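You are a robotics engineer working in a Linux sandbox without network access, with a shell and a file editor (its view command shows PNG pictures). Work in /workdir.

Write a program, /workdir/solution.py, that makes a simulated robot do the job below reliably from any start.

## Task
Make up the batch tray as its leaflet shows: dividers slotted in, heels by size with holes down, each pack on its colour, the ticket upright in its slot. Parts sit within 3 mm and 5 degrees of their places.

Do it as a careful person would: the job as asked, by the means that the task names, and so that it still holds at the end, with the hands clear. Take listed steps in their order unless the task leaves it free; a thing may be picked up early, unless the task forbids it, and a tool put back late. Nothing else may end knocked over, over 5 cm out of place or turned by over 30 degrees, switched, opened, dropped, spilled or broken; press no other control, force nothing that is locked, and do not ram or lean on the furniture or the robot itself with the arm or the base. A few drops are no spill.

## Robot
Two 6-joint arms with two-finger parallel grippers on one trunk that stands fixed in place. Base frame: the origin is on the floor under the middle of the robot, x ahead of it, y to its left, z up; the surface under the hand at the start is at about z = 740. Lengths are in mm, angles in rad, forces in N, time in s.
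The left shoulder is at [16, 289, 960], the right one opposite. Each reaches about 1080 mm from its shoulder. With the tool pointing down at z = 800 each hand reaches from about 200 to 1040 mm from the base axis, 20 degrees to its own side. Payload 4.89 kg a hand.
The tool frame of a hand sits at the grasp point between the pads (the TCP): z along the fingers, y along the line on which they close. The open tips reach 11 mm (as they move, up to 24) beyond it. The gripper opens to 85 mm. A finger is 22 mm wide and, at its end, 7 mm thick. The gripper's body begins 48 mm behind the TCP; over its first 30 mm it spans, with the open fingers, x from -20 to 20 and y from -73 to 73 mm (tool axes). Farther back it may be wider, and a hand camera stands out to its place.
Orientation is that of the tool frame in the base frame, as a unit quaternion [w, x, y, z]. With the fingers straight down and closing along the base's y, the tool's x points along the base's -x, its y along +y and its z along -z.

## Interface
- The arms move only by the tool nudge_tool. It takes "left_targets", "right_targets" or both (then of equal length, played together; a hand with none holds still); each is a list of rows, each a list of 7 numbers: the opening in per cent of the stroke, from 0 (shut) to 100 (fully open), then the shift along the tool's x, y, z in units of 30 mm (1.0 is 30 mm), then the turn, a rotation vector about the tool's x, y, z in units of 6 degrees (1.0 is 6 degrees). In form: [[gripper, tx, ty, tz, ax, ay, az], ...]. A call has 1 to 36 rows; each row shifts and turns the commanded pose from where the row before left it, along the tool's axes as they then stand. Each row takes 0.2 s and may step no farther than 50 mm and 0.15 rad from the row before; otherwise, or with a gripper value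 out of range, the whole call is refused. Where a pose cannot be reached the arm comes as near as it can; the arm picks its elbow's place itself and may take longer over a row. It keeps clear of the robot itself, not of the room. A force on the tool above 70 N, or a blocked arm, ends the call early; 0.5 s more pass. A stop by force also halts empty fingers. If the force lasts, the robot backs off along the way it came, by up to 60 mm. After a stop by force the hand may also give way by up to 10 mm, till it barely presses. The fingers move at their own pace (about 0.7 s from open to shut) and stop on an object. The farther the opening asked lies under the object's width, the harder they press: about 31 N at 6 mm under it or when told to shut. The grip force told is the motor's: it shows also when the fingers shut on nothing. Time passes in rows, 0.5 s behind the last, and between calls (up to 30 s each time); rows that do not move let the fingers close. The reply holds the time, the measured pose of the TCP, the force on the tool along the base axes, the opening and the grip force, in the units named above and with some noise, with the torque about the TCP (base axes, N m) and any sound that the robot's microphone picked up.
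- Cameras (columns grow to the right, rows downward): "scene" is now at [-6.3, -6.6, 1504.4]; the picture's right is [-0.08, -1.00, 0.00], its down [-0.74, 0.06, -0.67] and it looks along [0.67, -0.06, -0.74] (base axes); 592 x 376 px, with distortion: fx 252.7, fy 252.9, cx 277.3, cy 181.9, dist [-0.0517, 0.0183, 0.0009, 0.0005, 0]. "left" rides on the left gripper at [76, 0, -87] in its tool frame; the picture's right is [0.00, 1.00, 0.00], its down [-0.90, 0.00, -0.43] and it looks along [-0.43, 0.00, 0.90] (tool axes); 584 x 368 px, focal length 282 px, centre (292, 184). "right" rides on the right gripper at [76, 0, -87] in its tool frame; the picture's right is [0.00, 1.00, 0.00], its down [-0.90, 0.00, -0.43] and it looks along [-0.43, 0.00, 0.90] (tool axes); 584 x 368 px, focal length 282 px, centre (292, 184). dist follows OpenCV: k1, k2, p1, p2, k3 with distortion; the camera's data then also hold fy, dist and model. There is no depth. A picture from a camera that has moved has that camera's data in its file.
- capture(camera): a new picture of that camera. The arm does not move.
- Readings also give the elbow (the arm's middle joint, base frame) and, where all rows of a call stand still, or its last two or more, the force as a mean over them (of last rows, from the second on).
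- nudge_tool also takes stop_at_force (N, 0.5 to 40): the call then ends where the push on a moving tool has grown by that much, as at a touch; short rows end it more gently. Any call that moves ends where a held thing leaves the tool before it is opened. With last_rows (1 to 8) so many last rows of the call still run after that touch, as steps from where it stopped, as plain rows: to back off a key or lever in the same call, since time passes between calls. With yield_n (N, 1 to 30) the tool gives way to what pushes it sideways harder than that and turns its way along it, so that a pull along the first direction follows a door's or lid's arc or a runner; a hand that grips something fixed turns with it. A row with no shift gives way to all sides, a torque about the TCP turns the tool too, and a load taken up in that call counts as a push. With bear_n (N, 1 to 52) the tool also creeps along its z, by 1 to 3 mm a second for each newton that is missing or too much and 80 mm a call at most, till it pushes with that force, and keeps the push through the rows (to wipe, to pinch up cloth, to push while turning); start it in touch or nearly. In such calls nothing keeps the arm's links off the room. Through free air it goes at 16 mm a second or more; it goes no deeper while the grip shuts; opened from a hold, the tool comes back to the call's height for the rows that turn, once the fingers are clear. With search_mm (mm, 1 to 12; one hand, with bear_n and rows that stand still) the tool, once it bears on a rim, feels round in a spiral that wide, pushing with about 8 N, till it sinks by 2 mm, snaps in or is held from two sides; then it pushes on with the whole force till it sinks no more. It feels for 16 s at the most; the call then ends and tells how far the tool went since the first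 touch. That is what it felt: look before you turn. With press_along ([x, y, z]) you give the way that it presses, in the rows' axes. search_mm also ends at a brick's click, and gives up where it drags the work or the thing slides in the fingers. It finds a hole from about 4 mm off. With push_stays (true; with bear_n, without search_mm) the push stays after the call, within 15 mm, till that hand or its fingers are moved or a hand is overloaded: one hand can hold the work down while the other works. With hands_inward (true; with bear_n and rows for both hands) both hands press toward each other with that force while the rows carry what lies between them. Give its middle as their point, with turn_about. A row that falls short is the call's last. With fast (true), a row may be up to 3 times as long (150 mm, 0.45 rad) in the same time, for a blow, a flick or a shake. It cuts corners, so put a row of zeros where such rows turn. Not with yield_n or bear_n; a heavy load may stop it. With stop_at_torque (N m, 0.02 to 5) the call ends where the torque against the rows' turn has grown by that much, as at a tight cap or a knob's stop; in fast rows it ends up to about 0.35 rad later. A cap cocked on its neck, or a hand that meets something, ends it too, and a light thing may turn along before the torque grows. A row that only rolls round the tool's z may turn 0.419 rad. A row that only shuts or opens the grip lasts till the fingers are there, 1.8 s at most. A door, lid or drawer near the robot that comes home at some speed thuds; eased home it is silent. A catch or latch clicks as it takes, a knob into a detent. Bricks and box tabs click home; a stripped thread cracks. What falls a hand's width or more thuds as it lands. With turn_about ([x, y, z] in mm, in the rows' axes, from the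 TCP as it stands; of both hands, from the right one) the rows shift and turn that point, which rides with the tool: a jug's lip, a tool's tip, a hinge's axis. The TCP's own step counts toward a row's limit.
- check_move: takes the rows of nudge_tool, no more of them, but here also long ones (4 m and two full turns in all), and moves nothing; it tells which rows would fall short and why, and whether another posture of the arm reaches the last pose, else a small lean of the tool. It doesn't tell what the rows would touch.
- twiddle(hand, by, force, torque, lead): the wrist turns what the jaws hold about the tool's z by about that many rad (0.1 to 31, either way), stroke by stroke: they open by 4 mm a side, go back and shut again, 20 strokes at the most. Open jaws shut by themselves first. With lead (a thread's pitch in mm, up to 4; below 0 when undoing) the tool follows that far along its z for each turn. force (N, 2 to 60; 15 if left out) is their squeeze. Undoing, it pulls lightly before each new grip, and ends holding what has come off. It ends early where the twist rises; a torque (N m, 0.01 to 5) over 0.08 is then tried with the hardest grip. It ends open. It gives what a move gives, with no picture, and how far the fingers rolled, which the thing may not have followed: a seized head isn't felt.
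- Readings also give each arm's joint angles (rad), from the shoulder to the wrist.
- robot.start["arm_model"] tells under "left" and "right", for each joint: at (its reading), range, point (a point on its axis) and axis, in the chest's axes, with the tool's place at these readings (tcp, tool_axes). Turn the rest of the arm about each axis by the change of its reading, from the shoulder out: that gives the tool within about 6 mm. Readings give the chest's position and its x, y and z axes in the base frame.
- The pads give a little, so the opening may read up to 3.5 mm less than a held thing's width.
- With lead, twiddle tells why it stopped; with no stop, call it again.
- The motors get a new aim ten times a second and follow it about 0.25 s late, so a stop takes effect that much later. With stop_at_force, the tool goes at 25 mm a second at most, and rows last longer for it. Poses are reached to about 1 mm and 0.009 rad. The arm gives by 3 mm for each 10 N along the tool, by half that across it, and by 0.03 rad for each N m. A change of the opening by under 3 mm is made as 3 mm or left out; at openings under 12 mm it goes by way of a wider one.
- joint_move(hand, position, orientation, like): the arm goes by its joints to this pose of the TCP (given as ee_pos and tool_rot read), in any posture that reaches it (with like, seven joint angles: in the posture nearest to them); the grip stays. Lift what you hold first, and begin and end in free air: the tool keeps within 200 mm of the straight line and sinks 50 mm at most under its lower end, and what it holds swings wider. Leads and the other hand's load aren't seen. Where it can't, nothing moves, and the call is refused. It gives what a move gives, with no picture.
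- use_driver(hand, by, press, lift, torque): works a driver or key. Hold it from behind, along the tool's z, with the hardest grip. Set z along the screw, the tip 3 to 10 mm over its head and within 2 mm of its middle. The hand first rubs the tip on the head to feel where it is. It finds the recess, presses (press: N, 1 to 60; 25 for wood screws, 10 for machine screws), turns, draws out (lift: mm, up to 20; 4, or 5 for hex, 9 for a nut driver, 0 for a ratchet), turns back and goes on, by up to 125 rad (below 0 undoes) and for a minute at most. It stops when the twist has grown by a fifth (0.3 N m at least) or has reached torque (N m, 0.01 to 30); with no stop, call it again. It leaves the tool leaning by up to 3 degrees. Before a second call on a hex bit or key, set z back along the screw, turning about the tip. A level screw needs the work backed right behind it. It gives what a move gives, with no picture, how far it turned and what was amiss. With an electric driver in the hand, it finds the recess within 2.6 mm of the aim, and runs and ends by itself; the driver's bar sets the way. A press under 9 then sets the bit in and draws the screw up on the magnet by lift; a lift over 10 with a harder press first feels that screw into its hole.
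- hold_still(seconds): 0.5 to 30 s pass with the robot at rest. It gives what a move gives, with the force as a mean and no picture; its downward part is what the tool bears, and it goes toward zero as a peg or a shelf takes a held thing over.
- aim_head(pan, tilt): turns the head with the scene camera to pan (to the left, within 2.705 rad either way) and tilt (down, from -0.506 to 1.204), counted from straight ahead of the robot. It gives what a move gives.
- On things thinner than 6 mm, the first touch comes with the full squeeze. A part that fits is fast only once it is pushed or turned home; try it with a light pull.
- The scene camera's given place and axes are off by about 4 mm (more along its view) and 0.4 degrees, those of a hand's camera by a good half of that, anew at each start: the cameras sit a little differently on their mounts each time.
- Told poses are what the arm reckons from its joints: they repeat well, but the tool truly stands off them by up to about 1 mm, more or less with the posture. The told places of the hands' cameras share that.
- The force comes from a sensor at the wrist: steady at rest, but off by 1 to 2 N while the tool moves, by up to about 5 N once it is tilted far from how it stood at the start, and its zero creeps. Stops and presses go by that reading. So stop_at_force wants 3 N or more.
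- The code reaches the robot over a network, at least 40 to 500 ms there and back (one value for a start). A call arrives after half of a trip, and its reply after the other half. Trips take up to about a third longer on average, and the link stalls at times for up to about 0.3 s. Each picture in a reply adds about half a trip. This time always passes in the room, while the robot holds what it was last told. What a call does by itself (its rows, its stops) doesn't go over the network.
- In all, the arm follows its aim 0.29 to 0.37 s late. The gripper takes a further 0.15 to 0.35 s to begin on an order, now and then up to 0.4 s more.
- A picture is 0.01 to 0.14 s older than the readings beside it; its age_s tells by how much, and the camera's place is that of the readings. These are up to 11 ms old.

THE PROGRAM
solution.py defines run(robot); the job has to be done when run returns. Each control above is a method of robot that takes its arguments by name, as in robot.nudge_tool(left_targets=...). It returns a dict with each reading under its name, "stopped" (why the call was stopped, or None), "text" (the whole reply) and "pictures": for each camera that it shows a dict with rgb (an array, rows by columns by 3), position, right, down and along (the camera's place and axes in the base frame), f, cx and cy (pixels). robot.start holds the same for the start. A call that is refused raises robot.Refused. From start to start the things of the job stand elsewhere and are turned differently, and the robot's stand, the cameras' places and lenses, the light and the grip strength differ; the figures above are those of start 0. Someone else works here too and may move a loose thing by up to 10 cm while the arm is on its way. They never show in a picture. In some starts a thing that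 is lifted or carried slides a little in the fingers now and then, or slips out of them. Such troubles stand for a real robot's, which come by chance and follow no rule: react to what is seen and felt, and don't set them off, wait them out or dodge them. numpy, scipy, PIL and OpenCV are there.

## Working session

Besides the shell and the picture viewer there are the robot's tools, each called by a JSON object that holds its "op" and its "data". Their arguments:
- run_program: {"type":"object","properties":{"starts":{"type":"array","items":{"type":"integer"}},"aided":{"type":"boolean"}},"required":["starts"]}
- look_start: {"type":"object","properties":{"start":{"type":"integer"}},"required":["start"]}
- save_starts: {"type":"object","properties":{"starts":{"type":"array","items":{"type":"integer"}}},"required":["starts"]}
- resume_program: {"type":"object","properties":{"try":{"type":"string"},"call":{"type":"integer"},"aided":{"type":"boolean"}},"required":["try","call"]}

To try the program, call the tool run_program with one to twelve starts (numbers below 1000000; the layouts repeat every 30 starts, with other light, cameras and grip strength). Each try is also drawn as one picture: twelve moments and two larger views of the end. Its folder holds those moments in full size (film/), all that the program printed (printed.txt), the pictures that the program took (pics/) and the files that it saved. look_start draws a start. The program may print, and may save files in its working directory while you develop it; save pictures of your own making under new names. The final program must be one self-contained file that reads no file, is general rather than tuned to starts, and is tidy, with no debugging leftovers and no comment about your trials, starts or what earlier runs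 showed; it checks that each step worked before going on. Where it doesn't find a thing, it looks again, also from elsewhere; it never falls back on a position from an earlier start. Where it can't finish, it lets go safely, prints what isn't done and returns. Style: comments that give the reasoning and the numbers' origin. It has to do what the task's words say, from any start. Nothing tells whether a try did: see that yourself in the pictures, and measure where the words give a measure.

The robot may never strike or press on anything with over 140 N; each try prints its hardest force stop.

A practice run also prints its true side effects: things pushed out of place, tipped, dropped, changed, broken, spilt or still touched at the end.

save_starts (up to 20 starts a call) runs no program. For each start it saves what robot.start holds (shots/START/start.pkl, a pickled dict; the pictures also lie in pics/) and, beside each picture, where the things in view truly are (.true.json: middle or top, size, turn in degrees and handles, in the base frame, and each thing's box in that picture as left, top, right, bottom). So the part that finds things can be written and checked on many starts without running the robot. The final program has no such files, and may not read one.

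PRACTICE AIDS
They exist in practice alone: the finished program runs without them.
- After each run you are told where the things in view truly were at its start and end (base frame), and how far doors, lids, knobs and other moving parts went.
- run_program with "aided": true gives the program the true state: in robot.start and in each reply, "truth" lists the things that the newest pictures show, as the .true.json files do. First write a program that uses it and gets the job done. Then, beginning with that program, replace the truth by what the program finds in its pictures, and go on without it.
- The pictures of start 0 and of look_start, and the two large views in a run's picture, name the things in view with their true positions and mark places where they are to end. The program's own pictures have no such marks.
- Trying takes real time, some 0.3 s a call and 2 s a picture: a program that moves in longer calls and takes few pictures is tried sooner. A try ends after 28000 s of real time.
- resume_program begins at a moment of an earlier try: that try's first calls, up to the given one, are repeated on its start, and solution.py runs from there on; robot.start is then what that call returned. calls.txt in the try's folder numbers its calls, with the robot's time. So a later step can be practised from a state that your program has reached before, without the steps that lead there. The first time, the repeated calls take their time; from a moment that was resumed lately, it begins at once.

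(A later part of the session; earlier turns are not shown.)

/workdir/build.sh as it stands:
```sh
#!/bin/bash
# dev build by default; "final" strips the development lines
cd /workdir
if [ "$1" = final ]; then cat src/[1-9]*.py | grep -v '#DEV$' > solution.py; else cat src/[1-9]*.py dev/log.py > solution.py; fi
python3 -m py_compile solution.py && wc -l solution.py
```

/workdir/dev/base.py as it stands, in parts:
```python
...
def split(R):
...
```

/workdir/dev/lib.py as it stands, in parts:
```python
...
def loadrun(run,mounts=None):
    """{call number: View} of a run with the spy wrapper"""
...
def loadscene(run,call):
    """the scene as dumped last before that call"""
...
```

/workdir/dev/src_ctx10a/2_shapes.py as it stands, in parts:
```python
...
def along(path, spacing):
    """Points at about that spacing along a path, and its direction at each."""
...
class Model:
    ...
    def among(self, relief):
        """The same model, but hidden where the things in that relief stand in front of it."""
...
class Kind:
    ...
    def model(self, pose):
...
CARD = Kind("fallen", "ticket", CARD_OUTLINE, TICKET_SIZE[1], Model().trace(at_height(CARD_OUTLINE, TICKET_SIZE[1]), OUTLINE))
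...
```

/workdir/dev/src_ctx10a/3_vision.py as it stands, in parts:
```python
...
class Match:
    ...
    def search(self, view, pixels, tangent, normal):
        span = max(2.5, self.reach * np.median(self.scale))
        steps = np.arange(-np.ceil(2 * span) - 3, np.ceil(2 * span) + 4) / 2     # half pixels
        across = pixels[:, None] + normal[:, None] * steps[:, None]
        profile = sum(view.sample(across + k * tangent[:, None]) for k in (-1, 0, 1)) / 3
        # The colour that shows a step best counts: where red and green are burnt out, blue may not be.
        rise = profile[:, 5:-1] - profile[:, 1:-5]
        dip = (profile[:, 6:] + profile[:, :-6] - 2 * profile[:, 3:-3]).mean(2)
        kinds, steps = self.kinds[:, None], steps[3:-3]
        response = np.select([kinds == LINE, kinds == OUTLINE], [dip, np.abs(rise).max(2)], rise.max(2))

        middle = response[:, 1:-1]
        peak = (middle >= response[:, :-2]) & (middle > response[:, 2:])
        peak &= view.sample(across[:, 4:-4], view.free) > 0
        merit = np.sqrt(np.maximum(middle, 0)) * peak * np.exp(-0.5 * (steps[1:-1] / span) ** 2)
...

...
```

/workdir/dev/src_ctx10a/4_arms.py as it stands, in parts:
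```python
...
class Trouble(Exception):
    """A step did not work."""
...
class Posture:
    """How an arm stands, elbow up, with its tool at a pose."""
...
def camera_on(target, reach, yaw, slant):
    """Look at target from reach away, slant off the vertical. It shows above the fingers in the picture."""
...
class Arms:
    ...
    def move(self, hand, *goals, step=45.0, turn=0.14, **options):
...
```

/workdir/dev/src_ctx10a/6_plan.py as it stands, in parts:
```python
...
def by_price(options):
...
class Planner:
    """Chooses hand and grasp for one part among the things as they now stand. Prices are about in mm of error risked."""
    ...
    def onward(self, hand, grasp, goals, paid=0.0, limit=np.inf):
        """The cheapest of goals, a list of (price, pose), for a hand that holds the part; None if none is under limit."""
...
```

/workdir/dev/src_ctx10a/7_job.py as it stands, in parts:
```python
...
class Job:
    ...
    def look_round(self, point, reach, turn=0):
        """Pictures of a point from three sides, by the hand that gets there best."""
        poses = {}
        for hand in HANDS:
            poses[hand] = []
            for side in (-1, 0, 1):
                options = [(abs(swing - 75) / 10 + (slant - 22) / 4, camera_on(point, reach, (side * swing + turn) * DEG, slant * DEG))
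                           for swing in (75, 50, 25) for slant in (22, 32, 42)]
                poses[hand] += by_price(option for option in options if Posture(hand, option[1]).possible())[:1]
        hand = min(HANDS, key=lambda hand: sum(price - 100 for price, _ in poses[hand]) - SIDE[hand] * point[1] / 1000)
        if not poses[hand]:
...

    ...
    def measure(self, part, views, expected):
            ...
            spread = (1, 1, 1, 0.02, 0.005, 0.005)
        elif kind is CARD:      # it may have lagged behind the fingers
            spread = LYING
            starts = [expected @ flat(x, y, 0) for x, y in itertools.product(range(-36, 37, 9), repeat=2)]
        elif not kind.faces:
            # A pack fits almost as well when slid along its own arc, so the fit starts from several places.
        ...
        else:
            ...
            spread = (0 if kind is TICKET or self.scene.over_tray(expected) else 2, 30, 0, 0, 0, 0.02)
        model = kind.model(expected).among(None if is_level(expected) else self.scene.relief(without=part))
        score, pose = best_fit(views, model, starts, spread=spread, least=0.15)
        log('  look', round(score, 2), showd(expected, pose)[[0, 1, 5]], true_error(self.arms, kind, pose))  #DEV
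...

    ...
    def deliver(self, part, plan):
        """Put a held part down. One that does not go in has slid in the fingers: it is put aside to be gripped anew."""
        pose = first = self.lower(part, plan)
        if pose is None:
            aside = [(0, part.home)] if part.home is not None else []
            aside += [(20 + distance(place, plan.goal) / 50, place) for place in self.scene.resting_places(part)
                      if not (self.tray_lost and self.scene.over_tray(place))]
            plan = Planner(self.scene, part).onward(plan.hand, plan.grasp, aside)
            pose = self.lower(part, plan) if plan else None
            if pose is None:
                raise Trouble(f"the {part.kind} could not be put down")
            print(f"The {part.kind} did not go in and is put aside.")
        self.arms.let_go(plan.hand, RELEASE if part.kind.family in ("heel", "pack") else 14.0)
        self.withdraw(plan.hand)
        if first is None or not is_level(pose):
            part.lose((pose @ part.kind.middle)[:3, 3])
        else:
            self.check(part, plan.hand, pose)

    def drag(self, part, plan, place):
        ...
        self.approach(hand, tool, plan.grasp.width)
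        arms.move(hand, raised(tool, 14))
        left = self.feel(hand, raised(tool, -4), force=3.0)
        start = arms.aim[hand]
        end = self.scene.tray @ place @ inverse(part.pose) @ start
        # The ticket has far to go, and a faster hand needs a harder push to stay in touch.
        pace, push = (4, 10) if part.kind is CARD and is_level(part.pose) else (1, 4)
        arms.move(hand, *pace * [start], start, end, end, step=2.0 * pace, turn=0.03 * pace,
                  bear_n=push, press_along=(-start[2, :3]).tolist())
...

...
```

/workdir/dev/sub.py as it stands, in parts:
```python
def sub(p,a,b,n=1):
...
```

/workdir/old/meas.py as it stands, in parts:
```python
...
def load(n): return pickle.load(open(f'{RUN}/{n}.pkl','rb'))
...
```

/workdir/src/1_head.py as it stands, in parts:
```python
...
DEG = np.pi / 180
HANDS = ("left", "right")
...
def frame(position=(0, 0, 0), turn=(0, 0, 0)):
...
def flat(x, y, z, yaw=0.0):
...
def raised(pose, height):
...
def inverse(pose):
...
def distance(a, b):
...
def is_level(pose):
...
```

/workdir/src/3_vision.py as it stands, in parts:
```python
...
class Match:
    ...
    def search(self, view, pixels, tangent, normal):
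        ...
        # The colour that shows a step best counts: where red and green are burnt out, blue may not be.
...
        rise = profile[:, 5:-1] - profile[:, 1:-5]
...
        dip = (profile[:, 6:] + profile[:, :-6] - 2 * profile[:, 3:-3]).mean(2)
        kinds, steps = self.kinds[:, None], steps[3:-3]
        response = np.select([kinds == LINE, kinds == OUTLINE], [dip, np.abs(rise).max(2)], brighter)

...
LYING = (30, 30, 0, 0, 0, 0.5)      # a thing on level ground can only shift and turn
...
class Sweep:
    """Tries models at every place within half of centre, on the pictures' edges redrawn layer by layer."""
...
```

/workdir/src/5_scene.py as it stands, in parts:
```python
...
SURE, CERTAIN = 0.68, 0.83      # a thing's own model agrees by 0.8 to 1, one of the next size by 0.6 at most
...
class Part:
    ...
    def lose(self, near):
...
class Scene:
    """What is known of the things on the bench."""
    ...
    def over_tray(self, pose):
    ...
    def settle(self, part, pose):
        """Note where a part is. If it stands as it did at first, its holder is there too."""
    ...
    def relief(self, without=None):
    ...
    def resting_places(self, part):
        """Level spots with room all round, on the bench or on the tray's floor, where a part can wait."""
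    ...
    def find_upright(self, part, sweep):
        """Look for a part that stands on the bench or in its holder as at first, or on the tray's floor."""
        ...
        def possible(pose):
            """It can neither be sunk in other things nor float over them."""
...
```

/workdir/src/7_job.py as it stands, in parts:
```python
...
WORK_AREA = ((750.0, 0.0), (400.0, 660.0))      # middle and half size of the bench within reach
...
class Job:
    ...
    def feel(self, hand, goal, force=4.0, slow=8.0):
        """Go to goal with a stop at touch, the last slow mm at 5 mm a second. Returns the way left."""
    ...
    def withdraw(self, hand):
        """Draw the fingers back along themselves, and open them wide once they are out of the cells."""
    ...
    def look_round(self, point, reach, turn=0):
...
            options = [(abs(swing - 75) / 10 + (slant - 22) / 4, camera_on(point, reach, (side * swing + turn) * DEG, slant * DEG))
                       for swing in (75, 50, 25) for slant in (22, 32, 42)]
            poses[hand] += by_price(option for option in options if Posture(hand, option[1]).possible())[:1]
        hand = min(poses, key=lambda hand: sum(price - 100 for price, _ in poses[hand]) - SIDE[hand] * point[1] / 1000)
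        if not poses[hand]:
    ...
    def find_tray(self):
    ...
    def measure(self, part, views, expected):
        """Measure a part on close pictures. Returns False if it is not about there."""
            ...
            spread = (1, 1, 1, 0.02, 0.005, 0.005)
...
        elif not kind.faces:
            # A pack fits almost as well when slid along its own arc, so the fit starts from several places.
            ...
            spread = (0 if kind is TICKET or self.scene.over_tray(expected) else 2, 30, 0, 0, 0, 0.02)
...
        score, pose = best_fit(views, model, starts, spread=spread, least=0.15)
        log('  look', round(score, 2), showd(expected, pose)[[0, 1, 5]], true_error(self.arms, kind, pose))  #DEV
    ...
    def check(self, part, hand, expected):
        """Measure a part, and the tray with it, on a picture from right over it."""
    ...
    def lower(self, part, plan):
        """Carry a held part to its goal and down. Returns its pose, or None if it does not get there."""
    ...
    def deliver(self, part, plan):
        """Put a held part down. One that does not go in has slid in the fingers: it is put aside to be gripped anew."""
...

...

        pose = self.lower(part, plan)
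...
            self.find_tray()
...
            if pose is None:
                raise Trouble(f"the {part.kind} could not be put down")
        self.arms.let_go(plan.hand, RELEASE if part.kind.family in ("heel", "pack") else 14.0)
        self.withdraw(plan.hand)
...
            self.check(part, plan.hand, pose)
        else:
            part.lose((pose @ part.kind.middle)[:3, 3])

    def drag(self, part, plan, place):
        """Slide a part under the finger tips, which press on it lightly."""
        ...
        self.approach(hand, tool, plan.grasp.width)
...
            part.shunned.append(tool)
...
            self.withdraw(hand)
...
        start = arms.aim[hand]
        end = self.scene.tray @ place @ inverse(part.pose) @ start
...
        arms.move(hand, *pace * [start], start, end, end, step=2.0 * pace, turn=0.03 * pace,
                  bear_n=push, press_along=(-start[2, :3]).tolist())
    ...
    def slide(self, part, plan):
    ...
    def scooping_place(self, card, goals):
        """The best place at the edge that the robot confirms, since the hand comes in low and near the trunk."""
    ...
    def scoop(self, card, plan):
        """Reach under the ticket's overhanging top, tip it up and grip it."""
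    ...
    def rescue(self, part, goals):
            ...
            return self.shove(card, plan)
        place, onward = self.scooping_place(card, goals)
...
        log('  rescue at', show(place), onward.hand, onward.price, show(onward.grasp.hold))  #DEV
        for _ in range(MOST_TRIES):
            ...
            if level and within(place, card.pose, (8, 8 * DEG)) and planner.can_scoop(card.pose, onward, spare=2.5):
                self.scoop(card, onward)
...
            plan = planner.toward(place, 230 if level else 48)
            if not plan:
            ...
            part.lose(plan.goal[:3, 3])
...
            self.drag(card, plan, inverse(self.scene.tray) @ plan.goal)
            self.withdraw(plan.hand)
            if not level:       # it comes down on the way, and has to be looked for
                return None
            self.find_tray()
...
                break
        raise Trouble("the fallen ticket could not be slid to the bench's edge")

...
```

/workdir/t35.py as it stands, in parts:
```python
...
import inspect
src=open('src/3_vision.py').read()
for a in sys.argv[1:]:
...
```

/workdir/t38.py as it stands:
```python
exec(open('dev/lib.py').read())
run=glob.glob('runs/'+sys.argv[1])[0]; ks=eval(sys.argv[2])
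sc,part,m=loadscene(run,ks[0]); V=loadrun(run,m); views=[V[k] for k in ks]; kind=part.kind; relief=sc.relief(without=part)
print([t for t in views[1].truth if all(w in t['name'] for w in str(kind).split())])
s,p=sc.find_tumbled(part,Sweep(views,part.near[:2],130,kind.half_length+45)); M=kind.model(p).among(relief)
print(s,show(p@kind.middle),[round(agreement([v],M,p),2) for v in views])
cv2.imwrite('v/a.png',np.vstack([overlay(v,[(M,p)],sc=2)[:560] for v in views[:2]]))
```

View /workdir/v/a.png

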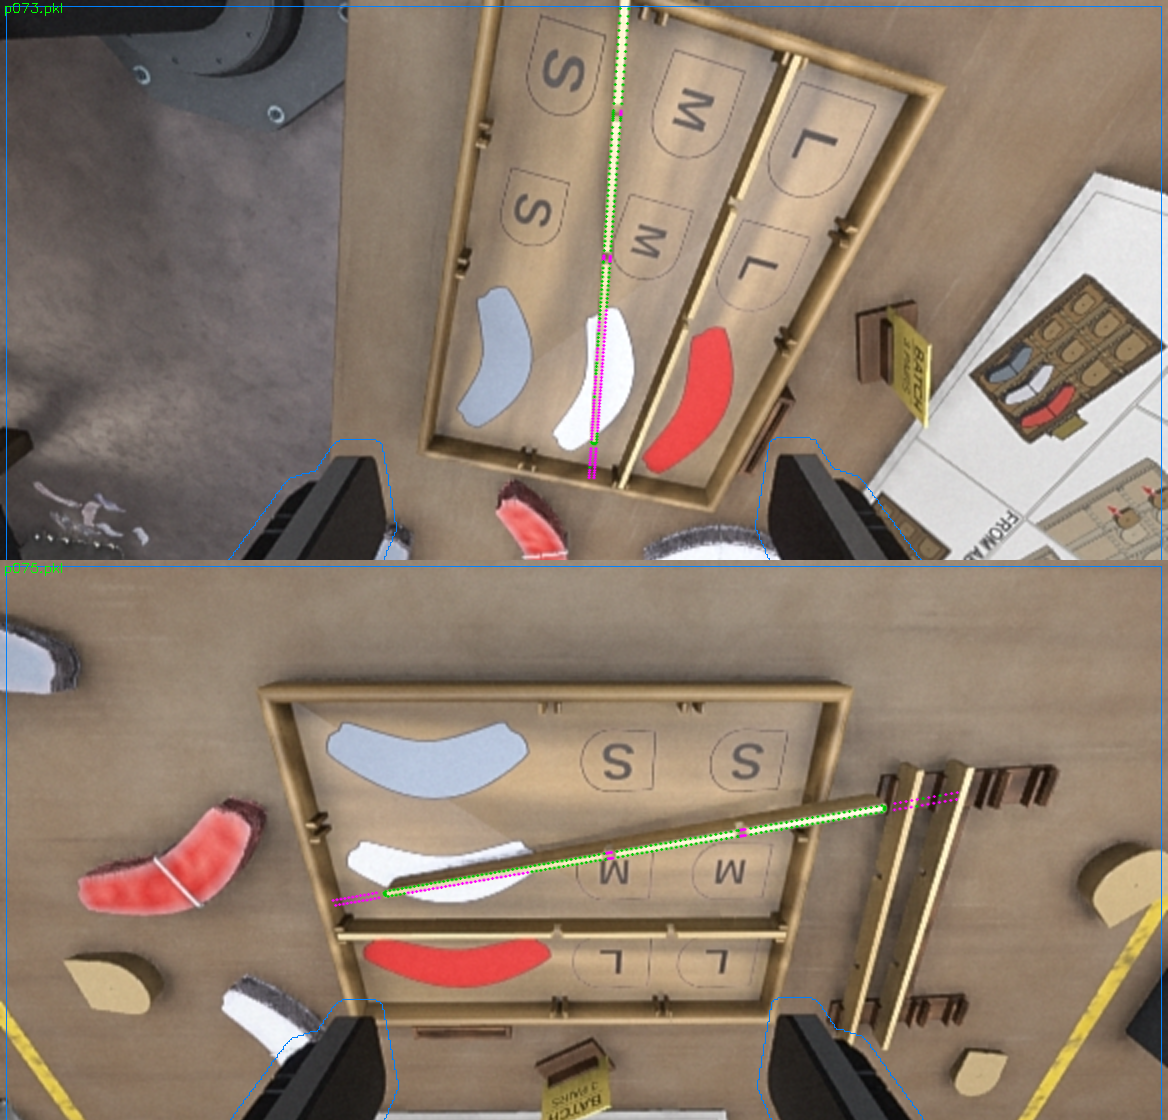

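```bash
cd /workdir && cat > /tmp/e.py <<'EOF'
exec(open('dev/sub.py').read())
sub('src/3_vision.py','''        rise = profile[:, 5:-1] - profile[:, 1:-5]
''','''        # And against the white patch, wood is not brighter but only warmer.
        rise = profile[:, 5:-1] - profile[:, 1:-5]
        brighter = np.maximum(rise.max(2), (rise[..., 0] - rise[..., 2]) / np.sqrt(2))
''')
sub('src/3_vision.py','''[dip, np.abs(rise).max(2)], rise.max(2))''','''[dip, np.abs(rise).max(2)], brighter)''')

sub('src/7_job.py','''        """Pictures of a point from three sides, by the hand that gets there best."""
        poses = {}
        for hand in HANDS:
            poses[hand] = []
            for side in (-1, 0, 1):
                options = [(abs(swing - 75) / 10 + (slant - 22) / 4, camera_on(point, reach, (side * swing + turn) * DEG, slant * DEG))
                           for swing in (75, 50, 25) for slant in (22, 32, 42)]
                poses[hand] += by_price(option for option in options if Posture(hand, option[1]).possible())[:1]
        hand = min(HANDS, key''','''        """Pictures of a point from three sides, by the empty hand that gets there best."""
        poses = {hand: [] for hand in HANDS if not self.arms.load[hand]}
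        for hand, side in itertools.product(poses, (-1, 0, 1)):
            options = [(abs(swing - 75) / 10 + (slant - 22) / 4, camera_on(point, reach, (side * swing + turn) * DEG, slant * DEG))
                       for swing in (75, 50, 25) for slant in (22, 32, 42)]
            poses[hand] += by_price(option for option in options if Posture(hand, option[1]).possible())[:1]
        hand = min(poses, key''')
sub('src/7_job.py','''        elif kind is CARD:      # it may have lagged behind the fingers
            spread = LYING
            starts = [expected @ flat(x, y, 0) for x, y in itertools.product(range(-36, 37, 9), repeat=2)]
''','''        elif kind is CARD and len(views) > 1:       # after a slide, on which it may have lagged behind the fingers
            spread, lags = LYING, range(-36, 37, 9)
            starts = [expected @ flat(x, y, 0, yaw * DEG) for x, y, yaw in itertools.product(lags, lags, (0, -14, 14))]
''')
sub('src/7_job.py','''        model = kind.model(expected).among(None if is_level(expected) else self.scene.relief(without=part))
''','''        model = kind.model(expected).among(self.scene.relief(without=part))
''')
sub('src/7_job.py','''        pose = first = self.lower(part, plan)
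        if pose is None:
            aside = [(0, part.home)] if part.home is not None else []
            aside += [(20 + distance(place, plan.goal) / 50, place) for place in self.scene.resting_places(part)
                      if not (self.tray_lost and self.scene.over_tray(place))]
            plan = Planner(self.scene, part).onward(plan.hand, plan.grasp, aside)
            pose = self.lower(part, plan) if plan else None
            if pose is None:
                raise Trouble(f"the {part.kind} could not be put down")
            print(f"The {part.kind} did not go in and is put aside.")
''','''        scene, place = self.scene, inverse(self.scene.tray) @ plan.goal

        def lower_at(goals):
            other = Planner(scene, part).onward(plan.hand, plan.grasp, goals)
            return self.lower(part, other) if other else None

        pose = self.lower(part, plan)
        if pose is None and self.tray_lost:
            self.find_tray()
            pose = lower_at([(0, scene.tray @ place)])
        went_in = pose is not None
        if not went_in:
            print(f"The {part.kind} did not go in.")
            aside = [(20 + distance(spot, plan.goal) / 50, spot) for spot in scene.resting_places(part)]
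            aside += [] if part.home is None else [(0, part.home)]
            pose = lower_at(aside + [(200, scene.tray @ place)])        # or, with nowhere else to go, once more
            if pose is None:
                raise Trouble(f"the {part.kind} could not be put down")
''')
sub('src/7_job.py','''        if first is None or not is_level(pose):
            part.lose((pose @ part.kind.middle)[:3, 3])
        else:
            self.check(part, plan.hand, pose)
''','''        if went_in and is_level(pose):
            self.check(part, plan.hand, pose)
        else:
            part.lose((pose @ part.kind.middle)[:3, 3])
''')
sub('src/7_job.py','''        arms.move(hand, raised(tool, 14))
        self.feel(hand, raised(tool, -4), force=3.0)
        start = arms.aim[hand]
        end = self.scene.tray @ place @ inverse(part.pose) @ start
        # The ticket has far to go, and a faster hand needs a harder push to stay in touch.
        pace, push = (4, 10) if part.kind is CARD and is_level(part.pose) else (1, 4)
''','''        # A touch 5 mm early is on some other thing, which must not be dragged along.
        if self.feel(hand, raised(tool, 14), slow=1) > 3 or self.feel(hand, raised(tool, -4), force=3.0) > 4 + 5:
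            part.shunned.append(tool)
            part.lose(part.pose[:3, 3])
            self.withdraw(hand)
            raise Trouble(f"the fingers met something over the {part.kind}")
        start = arms.aim[hand]
        end = self.scene.tray @ place @ inverse(part.pose) @ start
        pace, push = 1, 4
        if part.kind is CARD and is_level(part.pose):
            # It has far to go. A faster hand needs a harder push to stay in touch, and then gives way by 2 mm.
            pace, push, way = 4, 10, end[:3, 3] - start[:3, 3]
            end = frame(2 * way / max(np.linalg.norm(way), 1)) @ end
''')
sub('src/7_job.py','''                self.scoop(card, onward)
                return self.deliver(part, onward)
''','''                self.scoop(card, onward)
                return self.deliver(part, onward._replace(goal=self.scene.tray @ slot))
''')
sub('src/7_job.py','''        place, onward = self.scooping_place(card, goals)
''','''        place, onward = self.scooping_place(card, goals)
        slot = inverse(self.scene.tray) @ onward.goal
''')
sub('src/7_job.py','''            if not level:       # it comes down on the way, and has to be looked for
                self.drag(card, plan, inverse(self.scene.tray) @ plan.goal)
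                return self.withdraw(plan.hand)
            self.slide(card, plan)
''','''            self.tray_lost = True       # the ticket may push it aside
            self.drag(card, plan, inverse(self.scene.tray) @ plan.goal)
            self.withdraw(plan.hand)
            if not level:       # it comes down on the way, and has to be looked for
                return None
            self.find_tray()
            # From the leaning hand that slid it, the tray's wall can hide it.
            if not self.measure(card, self.look_round(plan.goal[:3, 3], 260), plan.goal):
                break
''')
EOF
python3 /tmp/e.py && ./build.sh && cat > t39.py <<'EOF'
# regression of the first stock-taking against the poses that the run had
exec(open('dev/lib.py').read())
for run in sys.argv[1:]:
    tray,m=pickle.load(open(run+'/cal.pickle','rb')); V=loadrun(run,m)
    first=min(int(f.split('/s')[-1][:-4]) for f in glob.glob(run+'/s[0-9]*.pkl')); views=[v for k,v in V.items() if k<=first][:12]
    ref=loadscene(run,45)[0]; sc=Scene(tray); sw=Sweep(views,*WORK_AREA,80); out=[]
    for p,q in zip(sc.parts,ref.parts):
        if p.kind.family=='divider': continue
        s,pose=sc.find_upright(p,sw)
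        d=min([distance(pose,r.pose) for r in ref.parts if r.kind is p.kind and r.pose is not None] or [-1]) if s else 999
        if s>SURE+.1: sc.settle(p,pose)
        if s<.8 or d>1: out.append('%s %.2f d%.1f'%(p.kind,s,d))
    print(run[5:],out,flush=True)
EOF
ls -d runs/017_* runs/033_* runs/040_* runs/044_* > /tmp/l; (python3 t39.py $(head -14 /tmp/l) > /tmp/a.txt 2>&1 & python3 t39.py $(tail -n +15 /tmp/l) > /tmp/b.txt 2>&1; wait); cat /tmp/a.txt /tmp/b.txt | grep -v '\[\]'; cat /tmp/a.txt /tmp/b.txt | wc -l; python3 t38.py '044*154' '[73,75,77]' | tail -1
```

```text
2342 solution.py
Traceback (most recent call last):
  File "/workdir/t39.py", line 4, in <module>
    tray,m=pickle.load(open(run+'/cal.pickle','rb')); V=loadrun(run,m)
                                                        ~~~~~~~^^^^^^^
  File "<string>", line 42, in loadrun
IndexError: list index out of range
Traceback (most recent call last):
  File "/workdir/t39.py", line 4, in <module>
    tray,m=pickle.load(open(run+'/cal.pickle','rb')); V=loadrun(run,m)
                       ~~~~^^^^^^^^^^^^^^^^^^^^^^^^
FileNotFoundError: [Errno 2] No such file or directory: 'runs/033_start202/cal.pickle'
11
0.8148478154693916 [620.43 -24.24 768.86   3.06   3.78 -77.32] [0.76, 0.87, 0.8]
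```

```bash
cd /workdir && (python3 t39.py runs/040_* > /tmp/a.txt 2>&1 & python3 t39.py runs/044_* > /tmp/b.txt 2>&1; wait); cat /tmp/a.txt /tmp/b.txt | grep -v '\[\]' | cut -c1-150; cat /tmp/a.txt /tmp/b.txt | wc -l; sed -i "s/^DROP=.*/DROP={'ticket':1}/; s/^ONLY=.*/ONLY=('divider','heel','pack','ticket')/" dev/drop.py && sed -i 's/^ROWS_AT=.*/ROWS_AT=(2,3,4,5,6,7,8,10)/' dev/drop.py && ./build.sh && cat dev/drop.py >> solution.py
```

```text
040_start147 ['white pack 0.79 d0.1', 'ticket 0.72 d0.7']
040_start148 ['ticket 0.79 d0.2']
040_start150 ['ticket 0.75 d0.2']
044_start151 ['medium heel 0.73 d0.3']
044_start153 ['ticket 0.76 d0.4']
044_start154 ['ticket 0.68 d0.6']
044_start156 ['ticket 0.78 d0.1']
12
2342 solution.py
```

{"op": "run_program", "data": {"starts": [156,153,155,152,157,158,159,160], "aided": true}}

```text
start 156: the program ran to its end; ended at 823 s after 378 calls; force stops 0; side effects: none; picture: runs/045_start156/film.png
truly, at the start (base frame, mm): wooden batch tray middle [782.0, -2.0, 754.0], turned -86.0 degrees; small bare heel middle [654.0, -310.0, 748.0], turned -157.0 degrees; small bare heel middle [914.0, 420.0, 748.0], turned 156.0 degrees; banded pack of grey covers middle [729.0, -289.0, 751.0], turned 95.0 degrees; medium bare heel middle [701.0, 416.0, 749.0], turned 91.0 degrees; medium bare heel middle [684.0, -437.0, 749.0], turned 26.0 degrees; banded pack of white covers middle [956.0, -289.0, 751.0], turned 145.0 degrees; large bare heel middle [971.0, -418.0, 751.0], turned -55.0 degrees; large bare heel middle [814.0, 406.0, 751.0], turned -66.0 degrees; banded pack of red covers middle [830.0, -285.0, 751.0], turned -77.0 degrees; long divider middle [828.0, 306.0, 757.0], turned -1.0 degrees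; short divider middle [827.0, 246.0, 757.0], turned -1.0 degrees; long divider middle [828.0, 276.0, 757.0], turned -1.0 degrees; short divider middle [826.0, 216.0, 757.0], turned -1.0 degrees; yellow batch ticket middle [975.0, 52.0, 775.0], turned -110.0 degrees; divider rack middle [827.0, 261.0, 747.0], turned -91.0 degrees
truly, at the end (base frame, mm): wooden batch tray middle [782.0, -1.0, 754.0], turned -86.0 degrees; small bare heel middle [694.0, 30.0, 754.0], turned -86.0 degrees; small bare heel middle [688.0, 112.0, 754.0], turned -87.0 degrees; banded pack of grey covers middle [701.0, -88.0, 757.0], turned -86.0 degrees; medium bare heel middle [766.0, 118.0, 756.0], turned -86.0 degrees; medium bare heel middle [773.0, 36.0, 756.0], turned -86.0 degrees; banded pack of white covers middle [779.0, -83.0, 757.0], turned -86.0 degrees; large bare heel middle [850.0, 41.0, 757.0], turned -86.0 degrees; large bare heel middle [846.0, 123.0, 757.0], turned -87.0 degrees; banded pack of red covers middle [858.0, -78.0, 757.0], turned -87.0 degrees; long divider middle [814.0, 1.0, 757.0], turned -86.0 degrees; short divider middle [769.0, 76.0, 757.0], turned 4.0 degrees; long divider middle [735.0, -4.0, 757.0], turned -86.0 degrees; short divider middle [775.0, -6.0, 757.0], turned 4.0 degrees; yellow batch ticket middle [912.0, -75.0, 779.0], turned -86.0 degrees; star nut middle [663.0, -700.0, 749.0], turned -90.0 degrees
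Trying again, as the part has left the fingers.
The tray is made up, and every part was seen in its place.

start 153: the program ran to its end; ended at 949 s after 422 calls; force stops 0; side effects: none; picture: runs/045_start153/film.png
truly, at the start (base frame, mm): wooden batch tray middle [632.0, 52.0, 754.0], turned -90.0 degrees; small bare heel middle [540.0, -433.0, 748.0], turned -35.0 degrees; small bare heel middle [830.0, 428.0, 748.0], turned 67.0 degrees; banded pack of grey covers middle [495.0, -281.0, 751.0], turned 114.0 degrees; medium bare heel middle [520.0, 455.0, 749.0], turned -133.0 degrees; medium bare heel middle [675.0, -427.0, 749.0], turned 66.0 degrees; banded pack of white covers middle [954.0, -182.0, 751.0], turned 70.0 degrees; large bare heel middle [849.0, -282.0, 751.0], turned -2.0 degrees; large bare heel middle [611.0, 480.0, 751.0], turned 83.0 degrees; banded pack of red covers middle [709.0, -253.0, 751.0], turned -82.0 degrees; long divider middle [631.0, 356.0, 757.0], turned -2.0 degrees; short divider middle [628.0, 296.0, 757.0], turned -2.0 degrees; long divider middle [629.0, 326.0, 757.0], turned -2.0 degrees; short divider middle [627.0, 266.0, 757.0], turned -2.0 degrees; yellow batch ticket middle [812.0, 141.0, 775.0], turned -84.0 degrees; divider rack middle [629.0, 311.0, 747.0], turned -92.0 degrees
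truly, at the end (base frame, mm): wooden batch tray middle [631.0, 52.0, 754.0], turned -90.0 degrees; small bare heel middle [544.0, 88.0, 754.0], turned -90.0 degrees; small bare heel middle [544.0, 172.0, 754.0], turned -90.0 degrees; banded pack of grey covers middle [546.0, -29.0, 757.0], turned -90.0 degrees; medium bare heel middle [623.0, 171.0, 756.0], turned -89.0 degrees; medium bare heel middle [623.0, 89.0, 756.0], turned -92.0 degrees; banded pack of white covers middle [624.0, -28.0, 757.0], turned -90.0 degrees; large bare heel middle [702.0, 89.0, 757.0], turned -88.0 degrees; large bare heel middle [701.0, 170.0, 757.0], turned -90.0 degrees; banded pack of red covers middle [701.0, -30.0, 757.0], turned -91.0 degrees; long divider middle [662.0, 52.0, 757.0], turned -90.0 degrees; short divider middle [623.0, 130.0, 757.0], turned 0.0 degrees; long divider middle [585.0, 52.0, 757.0], turned -90.0 degrees; short divider middle [624.0, 48.0, 757.0], turned 0.0 degrees; yellow batch ticket middle [756.0, -30.0, 779.0], turned 90.0 degrees; star nut middle [513.0, -650.0, 749.0], turned -90.0 degrees
Trying again, as the part has left the fingers.
The tray is made up, and every part was seen in its place.

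start 155: the program ran to its end; ended at 1122 s after 481 calls; force stops 1, the hardest at 70 N; side effects: none; picture: runs/045_start155/film.png
truly, at the start (base frame, mm): wooden batch tray middle [648.0, 52.0, 754.0], turned -89.0 degrees; small bare heel middle [544.0, -431.0, 748.0], turned 3.0 degrees; small bare heel middle [835.0, 435.0, 748.0], turned 142.0 degrees; banded pack of grey covers middle [642.0, -288.0, 751.0], turned -84.0 degrees; medium bare heel middle [519.0, 447.0, 749.0], turned 50.0 degrees; medium bare heel middle [640.0, -406.0, 749.0], turned 42.0 degrees; banded pack of white covers middle [771.0, -182.0, 751.0], turned 169.0 degrees; large bare heel middle [757.0, -351.0, 751.0], turned -59.0 degrees; large bare heel middle [659.0, 437.0, 751.0], turned -134.0 degrees; banded pack of red covers middle [877.0, -355.0, 751.0], turned -82.0 degrees; long divider middle [678.0, 350.0, 757.0], turned 5.0 degrees; short divider middle [684.0, 290.0, 757.0], turned 5.0 degrees; long divider middle [681.0, 320.0, 757.0], turned 5.0 degrees; short divider middle [687.0, 260.0, 757.0], turned 5.0 degrees; yellow batch ticket middle [846.0, 163.0, 775.0], turned -94.0 degrees; divider rack middle [682.0, 305.0, 747.0], turned -85.0 degrees
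truly, at the end (base frame, mm): wooden batch tray middle [647.0, 53.0, 754.0], turned -88.0 degrees; small bare heel middle [561.0, 87.0, 754.0], turned -88.0 degrees; small bare heel middle [559.0, 170.0, 754.0], turned -88.0 degrees; banded pack of grey covers middle [563.0, -31.0, 757.0], turned -88.0 degrees; medium bare heel middle [637.0, 171.0, 756.0], turned -88.0 degrees; medium bare heel middle [639.0, 90.0, 756.0], turned -89.0 degrees; banded pack of white covers middle [643.0, -30.0, 757.0], turned -89.0 degrees; large bare heel middle [718.0, 92.0, 757.0], turned -88.0 degrees; large bare heel middle [714.0, 175.0, 757.0], turned -88.0 degrees; banded pack of red covers middle [721.0, -27.0, 757.0], turned -89.0 degrees; long divider middle [680.0, 54.0, 757.0], turned -88.0 degrees; short divider middle [638.0, 131.0, 757.0], turned 2.0 degrees; long divider middle [601.0, 52.0, 757.0], turned -88.0 degrees; short divider middle [640.0, 49.0, 757.0], turned 2.0 degrees; yellow batch ticket middle [775.0, -25.0, 779.0], turned 92.0 degrees; star nut middle [513.0, -650.0, 749.0], turned -90.0 degrees
Trying again, as the part has left the fingers.
Trying again, as the fallen ticket could not be slid to the bench's edge.
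The tray is made up, and every part was seen in its place.

start 152: the program ran to its end; ended at 1039 s after 423 calls; force stops 0; side effects: none; picture: runs/045_start152/film.png
truly, at the start (base frame, mm): wooden batch tray middle [580.0, -2.0, 754.0], turned -94.0 degrees; small bare heel middle [637.0, -486.0, 748.0], turned 179.0 degrees; small bare heel middle [783.0, 368.0, 748.0], turned 154.0 degrees; banded pack of grey covers middle [508.0, -286.0, 751.0], turned -63.0 degrees; medium bare heel middle [454.0, 351.0, 749.0], turned 101.0 degrees; medium bare heel middle [628.0, -416.0, 749.0], turned -2.0 degrees; banded pack of white covers middle [785.0, -286.0, 751.0], turned -70.0 degrees; large bare heel middle [743.0, -417.0, 751.0], turned 40.0 degrees; large bare heel middle [549.0, 380.0, 751.0], turned -78.0 degrees; banded pack of red covers middle [625.0, -297.0, 751.0], turned -84.0 degrees; long divider middle [618.0, 299.0, 757.0], turned -2.0 degrees; short divider middle [617.0, 239.0, 757.0], turned -2.0 degrees; long divider middle [617.0, 269.0, 757.0], turned -2.0 degrees; short divider middle [616.0, 209.0, 757.0], turned -2.0 degrees; yellow batch ticket middle [766.0, 61.0, 775.0], turned -77.0 degrees; divider rack middle [617.0, 254.0, 747.0], turned -92.0 degrees
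truly, at the end (base frame, mm): wooden batch tray middle [577.0, -1.0, 754.0], turned -94.0 degrees; small bare heel middle [496.0, 41.0, 754.0], turned -94.0 degrees; small bare heel middle [501.0, 123.0, 754.0], turned -94.0 degrees; banded pack of grey covers middle [486.0, -77.0, 757.0], turned -94.0 degrees; medium bare heel middle [579.0, 118.0, 756.0], turned -93.0 degrees; medium bare heel middle [572.0, 36.0, 756.0], turned -93.0 degrees; banded pack of white covers middle [564.0, -82.0, 757.0], turned -94.0 degrees; large bare heel middle [650.0, 31.0, 757.0], turned -94.0 degrees; large bare heel middle [657.0, 113.0, 757.0], turned -91.0 degrees; banded pack of red covers middle [643.0, -88.0, 757.0], turned -94.0 degrees; long divider middle [609.0, -3.0, 757.0], turned -94.0 degrees; short divider middle [575.0, 77.0, 757.0], turned -4.0 degrees; long divider middle [531.0, 2.0, 757.0], turned -94.0 degrees; short divider middle [570.0, -4.0, 757.0], turned -4.0 degrees; yellow batch ticket middle [696.0, -91.0, 779.0], turned -94.0 degrees; address label middle [653.0, 535.0, 815.0], turned -90.0 degrees
Trying again, as the fingers did not get hold of the large heel.
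Trying again, as the part has left the fingers.
The tray is made up, and every part was seen in its place.

start 157: the program ran to its end; ended at 846 s after 375 calls; force stops 0; side effects: none; picture: runs/045_start157/film.png
truly, at the start (base frame, mm): wooden batch tray middle [590.0, -23.0, 754.0], turned -89.0 degrees; small bare heel middle [522.0, -466.0, 748.0], turned -124.0 degrees; small bare heel middle [727.0, 365.0, 748.0], turned -138.0 degrees; banded pack of grey covers middle [697.0, -269.0, 751.0], turned -7.0 degrees; medium bare heel middle [526.0, 392.0, 749.0], turned 55.0 degrees; medium bare heel middle [655.0, -391.0, 749.0], turned 89.0 degrees; banded pack of white covers middle [839.0, -345.0, 751.0], turned -102.0 degrees; large bare heel middle [746.0, -414.0, 751.0], turned 96.0 degrees; large bare heel middle [632.0, 410.0, 751.0], turned -5.0 degrees; banded pack of red covers middle [538.0, -281.0, 751.0], turned -175.0 degrees; long divider middle [624.0, 294.0, 757.0], turned -3.0 degrees; short divider middle [620.0, 234.0, 757.0], turned -3.0 degrees; long divider middle [622.0, 264.0, 757.0], turned -3.0 degrees; short divider middle [619.0, 204.0, 757.0], turned -3.0 degrees; yellow batch ticket middle [767.0, 116.0, 775.0], turned -77.0 degrees; divider rack middle [621.0, 249.0, 747.0], turned -93.0 degrees
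truly, at the end (base frame, mm): wooden batch tray middle [588.0, -21.0, 754.0], turned -89.0 degrees; small bare heel middle [502.0, 15.0, 754.0], turned -89.0 degrees; small bare heel middle [501.0, 96.0, 754.0], turned -89.0 degrees; banded pack of grey covers middle [505.0, -105.0, 757.0], turned -89.0 degrees; medium bare heel middle [578.0, 98.0, 756.0], turned -88.0 degrees; medium bare heel middle [579.0, 15.0, 756.0], turned -88.0 degrees; banded pack of white covers middle [583.0, -104.0, 757.0], turned -89.0 degrees; large bare heel middle [656.0, 99.0, 757.0], turned -88.0 degrees; large bare heel middle [658.0, 18.0, 757.0], turned -89.0 degrees; banded pack of red covers middle [660.0, -102.0, 757.0], turned -90.0 degrees; long divider middle [619.0, -20.0, 757.0], turned -89.0 degrees; short divider middle [579.0, 57.0, 757.0], turned 1.0 degrees; long divider middle [542.0, -22.0, 757.0], turned -89.0 degrees; short divider middle [581.0, -25.0, 757.0], turned 1.0 degrees; yellow batch ticket middle [713.0, -101.0, 780.0], turned -89.0 degrees; address label middle [653.0, 535.0, 815.0], turned -90.0 degrees
Trying again, as the fingers did not get hold of the white pack.
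Trying again, as the part has left the fingers.
The tray is made up, and every part was seen in its place.

start 158: the program ran to its end; ended at 686 s after 314 calls; force stops 0; side effects: none; picture: runs/045_start158/film.png
truly, at the start (base frame, mm): wooden batch tray middle [743.0, 56.0, 754.0], turned -87.0 degrees; small bare heel middle [620.0, -400.0, 748.0], turned -51.0 degrees; small bare heel middle [1016.0, 476.0, 748.0], turned -95.0 degrees; banded pack of grey covers middle [630.0, -228.0, 751.0], turned 9.0 degrees; medium bare heel middle [619.0, 509.0, 749.0], turned -33.0 degrees; medium bare heel middle [725.0, -365.0, 749.0], turned -80.0 degrees; banded pack of white covers middle [877.0, -210.0, 751.0], turned -32.0 degrees; large bare heel middle [822.0, -375.0, 751.0], turned 76.0 degrees; large bare heel middle [781.0, 434.0, 751.0], turned -84.0 degrees; banded pack of red covers middle [750.0, -232.0, 751.0], turned -86.0 degrees; long divider middle [749.0, 352.0, 757.0], turned 1.0 degrees; short divider middle [750.0, 292.0, 757.0], turned 1.0 degrees; long divider middle [749.0, 322.0, 757.0], turned 1.0 degrees; short divider middle [751.0, 262.0, 757.0], turned 1.0 degrees; yellow batch ticket middle [928.0, 36.0, 775.0], turned -96.0 degrees; divider rack middle [750.0, 307.0, 747.0], turned -89.0 degrees
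truly, at the end (base frame, mm): wooden batch tray middle [741.0, 58.0, 754.0], turned -86.0 degrees; small bare heel middle [653.0, 89.0, 754.0], turned -86.0 degrees; small bare heel middle [647.0, 171.0, 754.0], turned -86.0 degrees; banded pack of grey covers middle [660.0, -30.0, 757.0], turned -86.0 degrees; medium bare heel middle [726.0, 175.0, 756.0], turned -88.0 degrees; medium bare heel middle [731.0, 94.0, 756.0], turned -87.0 degrees; banded pack of white covers middle [738.0, -24.0, 757.0], turned -86.0 degrees; large bare heel middle [810.0, 99.0, 757.0], turned -85.0 degrees; large bare heel middle [804.0, 181.0, 757.0], turned -84.0 degrees; banded pack of red covers middle [816.0, -18.0, 757.0], turned -87.0 degrees; long divider middle [773.0, 60.0, 757.0], turned -86.0 degrees; short divider middle [729.0, 135.0, 757.0], turned 4.0 degrees; long divider middle [696.0, 55.0, 757.0], turned -86.0 degrees; short divider middle [735.0, 54.0, 757.0], turned 4.0 degrees; yellow batch ticket middle [871.0, -16.0, 779.0], turned -86.0 degrees; star nut middle [613.0, -650.0, 749.0], turned -90.0 degrees
Trying again, as the fingers did not get hold of the red pack.
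Trying again, as the part has left the fingers.
The ticket did not go in.
Trying again, as the ticket could not be put down.
The tray is made up, and every part was seen in its place.

start 159: the program ran to its end; ended at 1170 s after 529 calls; force stops 0; side effects: none; picture: runs/045_start159/film.png
truly, at the start (base frame, mm): wooden batch tray middle [757.0, 40.0, 754.0], turned -90.0 degrees; small bare heel middle [664.0, -380.0, 748.0], turned -4.0 degrees; small bare heel middle [905.0, 465.0, 748.0], turned -172.0 degrees; banded pack of grey covers middle [582.0, 93.0, 751.0], turned -88.0 degrees; medium bare heel middle [663.0, 529.0, 749.0], turned 180.0 degrees; medium bare heel middle [856.0, -337.0, 749.0], turned 87.0 degrees; banded pack of white covers middle [988.0, -287.0, 751.0], turned -166.0 degrees; large bare heel middle [783.0, -339.0, 751.0], turned 101.0 degrees; large bare heel middle [670.0, 353.0, 751.0], turned -6.0 degrees; banded pack of red covers middle [786.0, -214.0, 751.0], turned 7.0 degrees; long divider middle [880.0, 353.0, 757.0], turned -6.0 degrees; short divider middle [874.0, 293.0, 757.0], turned -6.0 degrees; long divider middle [877.0, 323.0, 757.0], turned -6.0 degrees; short divider middle [871.0, 264.0, 757.0], turned -6.0 degrees; yellow batch ticket middle [954.0, 37.0, 775.0], turned -92.0 degrees; feed plate middle [710.0, -510.0, 761.0], turned 0.0 degrees
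truly, at the end (base frame, mm): wooden batch tray middle [758.0, 35.0, 754.0], turned -91.0 degrees; small bare heel middle [675.0, 75.0, 754.0], turned -91.0 degrees; small bare heel middle [676.0, 156.0, 754.0], turned -91.0 degrees; banded pack of grey covers middle [672.0, -45.0, 757.0], turned -91.0 degrees; medium bare heel middle [753.0, 153.0, 756.0], turned -91.0 degrees; medium bare heel middle [751.0, 73.0, 756.0], turned -91.0 degrees; banded pack of white covers middle [749.0, -48.0, 757.0], turned -91.0 degrees; large bare heel middle [830.0, 71.0, 757.0], turned -91.0 degrees; large bare heel middle [832.0, 153.0, 757.0], turned -91.0 degrees; banded pack of red covers middle [828.0, -47.0, 757.0], turned -91.0 degrees; long divider middle [790.0, 35.0, 757.0], turned -91.0 degrees; short divider middle [752.0, 113.0, 757.0], turned -1.0 degrees; long divider middle [713.0, 36.0, 757.0], turned -91.0 degrees; short divider middle [751.0, 32.0, 757.0], turned -1.0 degrees; yellow batch ticket middle [882.0, -48.0, 779.0], turned 89.0 degrees; star nut middle [613.0, -650.0, 749.0], turned -90.0 degrees
Trying again, as the fingers did not get hold of the large heel.
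Trying again, as the part has left the fingers.
Trying again, as the fallen ticket could not be slid to the bench's edge.
The tray is made up, and every part was seen in its place.

start 160: the program ran to its end; ended at 1597 s after 710 calls; force stops 0; side effects: none; picture: runs/045_start160/film.png
truly, at the start (base frame, mm): wooden batch tray middle [707.0, -60.0, 754.0], turned -90.0 degrees; small bare heel middle [662.0, -510.0, 748.0], turned 43.0 degrees; small bare heel middle [716.0, 385.0, 748.0], turned -166.0 degrees; banded pack of grey covers middle [533.0, -215.0, 751.0], turned -91.0 degrees; medium bare heel middle [627.0, 329.0, 749.0], turned -57.0 degrees; medium bare heel middle [567.0, -395.0, 749.0], turned 11.0 degrees; banded pack of white covers middle [917.0, -323.0, 751.0], turned -37.0 degrees; large bare heel middle [853.0, -454.0, 751.0], turned 22.0 degrees; large bare heel middle [772.0, 299.0, 751.0], turned 0.0 degrees; banded pack of red covers middle [691.0, -325.0, 751.0], turned 113.0 degrees; long divider middle [748.0, 234.0, 757.0], turned 4.0 degrees; short divider middle [753.0, 174.0, 757.0], turned 4.0 degrees; long divider middle [750.0, 204.0, 757.0], turned 4.0 degrees; short divider middle [755.0, 144.0, 757.0], turned 4.0 degrees; yellow batch ticket middle [881.0, 37.0, 775.0], turned -105.0 degrees; feed plate middle [660.0, -610.0, 761.0], turned 0.0 degrees
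truly, at the end (base frame, mm): wooden batch tray middle [706.0, -59.0, 754.0], turned -89.0 degrees; small bare heel middle [621.0, -23.0, 754.0], turned -89.0 degrees; small bare heel middle [620.0, 60.0, 754.0], turned -90.0 degrees; banded pack of grey covers middle [621.0, -140.0, 757.0], turned -89.0 degrees; medium bare heel middle [699.0, 60.0, 756.0], turned -89.0 degrees; medium bare heel middle [699.0, -21.0, 756.0], turned -89.0 degrees; banded pack of white covers middle [700.0, -140.0, 757.0], turned -90.0 degrees; large bare heel middle [777.0, -22.0, 757.0], turned -88.0 degrees; large bare heel middle [775.0, 60.0, 757.0], turned -88.0 degrees; banded pack of red covers middle [778.0, -140.0, 757.0], turned -89.0 degrees; long divider middle [738.0, -58.0, 757.0], turned -89.0 degrees; short divider middle [698.0, 19.0, 757.0], turned 1.0 degrees; long divider middle [660.0, -59.0, 757.0], turned -90.0 degrees; short divider middle [699.0, -62.0, 757.0], turned 1.0 degrees; yellow batch ticket middle [513.0, -300.0, 741.0], turned -102.0 degrees; feed plate middle [660.0, -610.0, 761.0], turned 0.0 degrees
Trying again, as the fingers did not get hold of the large heel.
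Trying again, as there is no room for the fingers at the grey pack.
Trying again, as there is no room for the fingers at the grey pack.
Trying again, as the part has left the fingers.
Trying again, as the fallen ticket could not be slid to the bench's edge.
Trying again, as the fallen ticket could not be slid to the bench's edge.
Trying again, as the fallen ticket could not be slid to the bench's edge.
Trying again, as the fallen ticket could not be slid to the bench's edge.
Trying again, as the fallen ticket could not be slid to the bench's edge.
Trying again, as the fallen ticket could not be slid to the bench's edge.
Trying again, as the fallen ticket could not be slid to the bench's edge.
Trying again, as the fallen ticket could not be slid to the bench's edge.
Trying again, as the fallen ticket could not be slid to the bench's edge.
Trying again, as the fallen ticket could not be slid to the bench's edge.
Stopped, as the ticket would not go into its place. Not done: ticket.
```

```bash
cd /workdir && dev/d.sh 045 '*' 400
```

```text
== 045_start152
 [the fingers did not get hold of the large ]ticket drop4: u0.45 t0.99 (-0.9 -0.4 -1.4 y-0.1 t90) |  rescue leg slide leg slide leg slide leg slide SLIP scoop:True seat2.5 |  Plan-r 5.4 seat-0.0 DONE
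FINAL [] [0.4 0.1 0.3 0.1 0.4 0.8 0.7 0.8 0.5 1.3 1.  0.5 0.8 0.5]
== 045_start153
ticket drop7: u0.5 t0.94 (-1.1 0.3 -0.4 y-0.2 t58) |  leg u0.47 t0.99 (-1.1 0.3 -0.2 y-0.2 t90) |  rescue leg slide leg slide leg slide leg slide leg slide scoop:True seat-0.0 DONE
FINAL [] [0.3 0.3 0.1 0.1 1.  0.4 0.7 1.  1.2 1.1 0.8 1.5 1.1 0.4]
== 045_start155
ticket drop5: u0.42 t0.99 (-0.9 -0.9 -0.6 y-0.1 t90) |  rescue leg slide leg slide leg slide leg slide look0.14 [the fallen ticket could not be slid to the] u0.0 t0.41 u0.53 t1.0 u0.34 t0.99 (-0.3 -0.2 -1. y-0.2 t90) |  rescue leg slide leg slide leg slide scoop:True seat1.3 DONE
FINAL [] [0.8 0.1 0.4 0.3 0.2 0.9 1.1 0.9 0.8 1.1 0.6 1.5 1.1 1. ]
== 045_start156
ticket drop5: u0.71 t1.0 (0.2 -0.1 0.5 y0.2 t90) |  rescue leg slide leg slide leg slide leg slide scoop:True seat1.1 DONE
FINAL [] [0.8 0.  0.4 0.5 2.  0.7 0.1 1.7 0.4 0.5 0.7 0.4 1.2 1.6]
== 045_start157
 [the fingers did not get hold of the white ]ticket drop6: u0.52 t0.98 (0.4 0.6 0.2 y0.4 t90) |  rescue leg slide leg slide leg slide leg slide scoop:True seat2.1 DONE
FINAL [] [0.3 0.3 0.1 0.1 1.5 0.3 0.3 1.8 1.5 0.3 1.1 1.2 1.2 1.6]
== 045_start158
 [the fingers did not get hold of the red pa]ticket drop3: u0.48 t0.73 (-0. -0.4 -7.5 y0.3 t36) |  Plan-l 40.6 [the ticket could not be put down] u0.52 t0.95 (0.3 -0.3 -1.3 y179.9 t15) |  Plan-l 8.8 seat-1.0 DONE
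FINAL [] [0.1 0.4 0.1 0.2 0.5 1.4 1.3 0.6 1.  0.8 2.2 1.3 1.2 0.8]
== 045_start159
 [the fingers did not get hold of the large ]ticket drop2: u0.33 t0.97 (-0.7 -0.5 -0.4 y-0.1 t83) |  leg u0.35 t0.99 (-0.8 -0.6 -0.2 y0.1 t90) |  rescue leg slide leg slide leg slide leg slide look0.59 leg look0.6 slide look0.54 [the fallen ticket could not be slid to the] u0.29 t0.92 (-0.6 -0.7 0.3 y0.3 t90) |  rescue leg slide look0.56 leg look0.56 slide look0.6 leg look0.62 slide look0.59 scoop
FINAL ['ticket'] [1.  0.  0.3 0.2 1.  0.4 1.8 1.  0.7 1.  0.7 1.8 0.4]
FINAL [] [0.9 0.1 0.3 0.2 0.8 0.3 1.8 1.  0.7 1.2 0.9 1.7 0.3 1.1]
== 045_start160
 [the fingers did not get hold of the large ] [there is no room for the fingers at the gr] [there is no room for the fingers at the gr]ticket drop7: u0.35 t0.72 (3.5 1.6 0.3 y-0.7 t90) |  leg u0.55 t0.99 (-0. -0.1 0.2 y0.3 t90) |  rescue leg slide leg slide leg slide leg slide leg slide look0.36 [the fallen ticket could not be slid to the] u0.39 t0.96 (0.5 -0.2 -1. y0.1 t90) |  rescue leg slide lo
FAILED the ticket would not go into its place Traceback (most recent call last):
```

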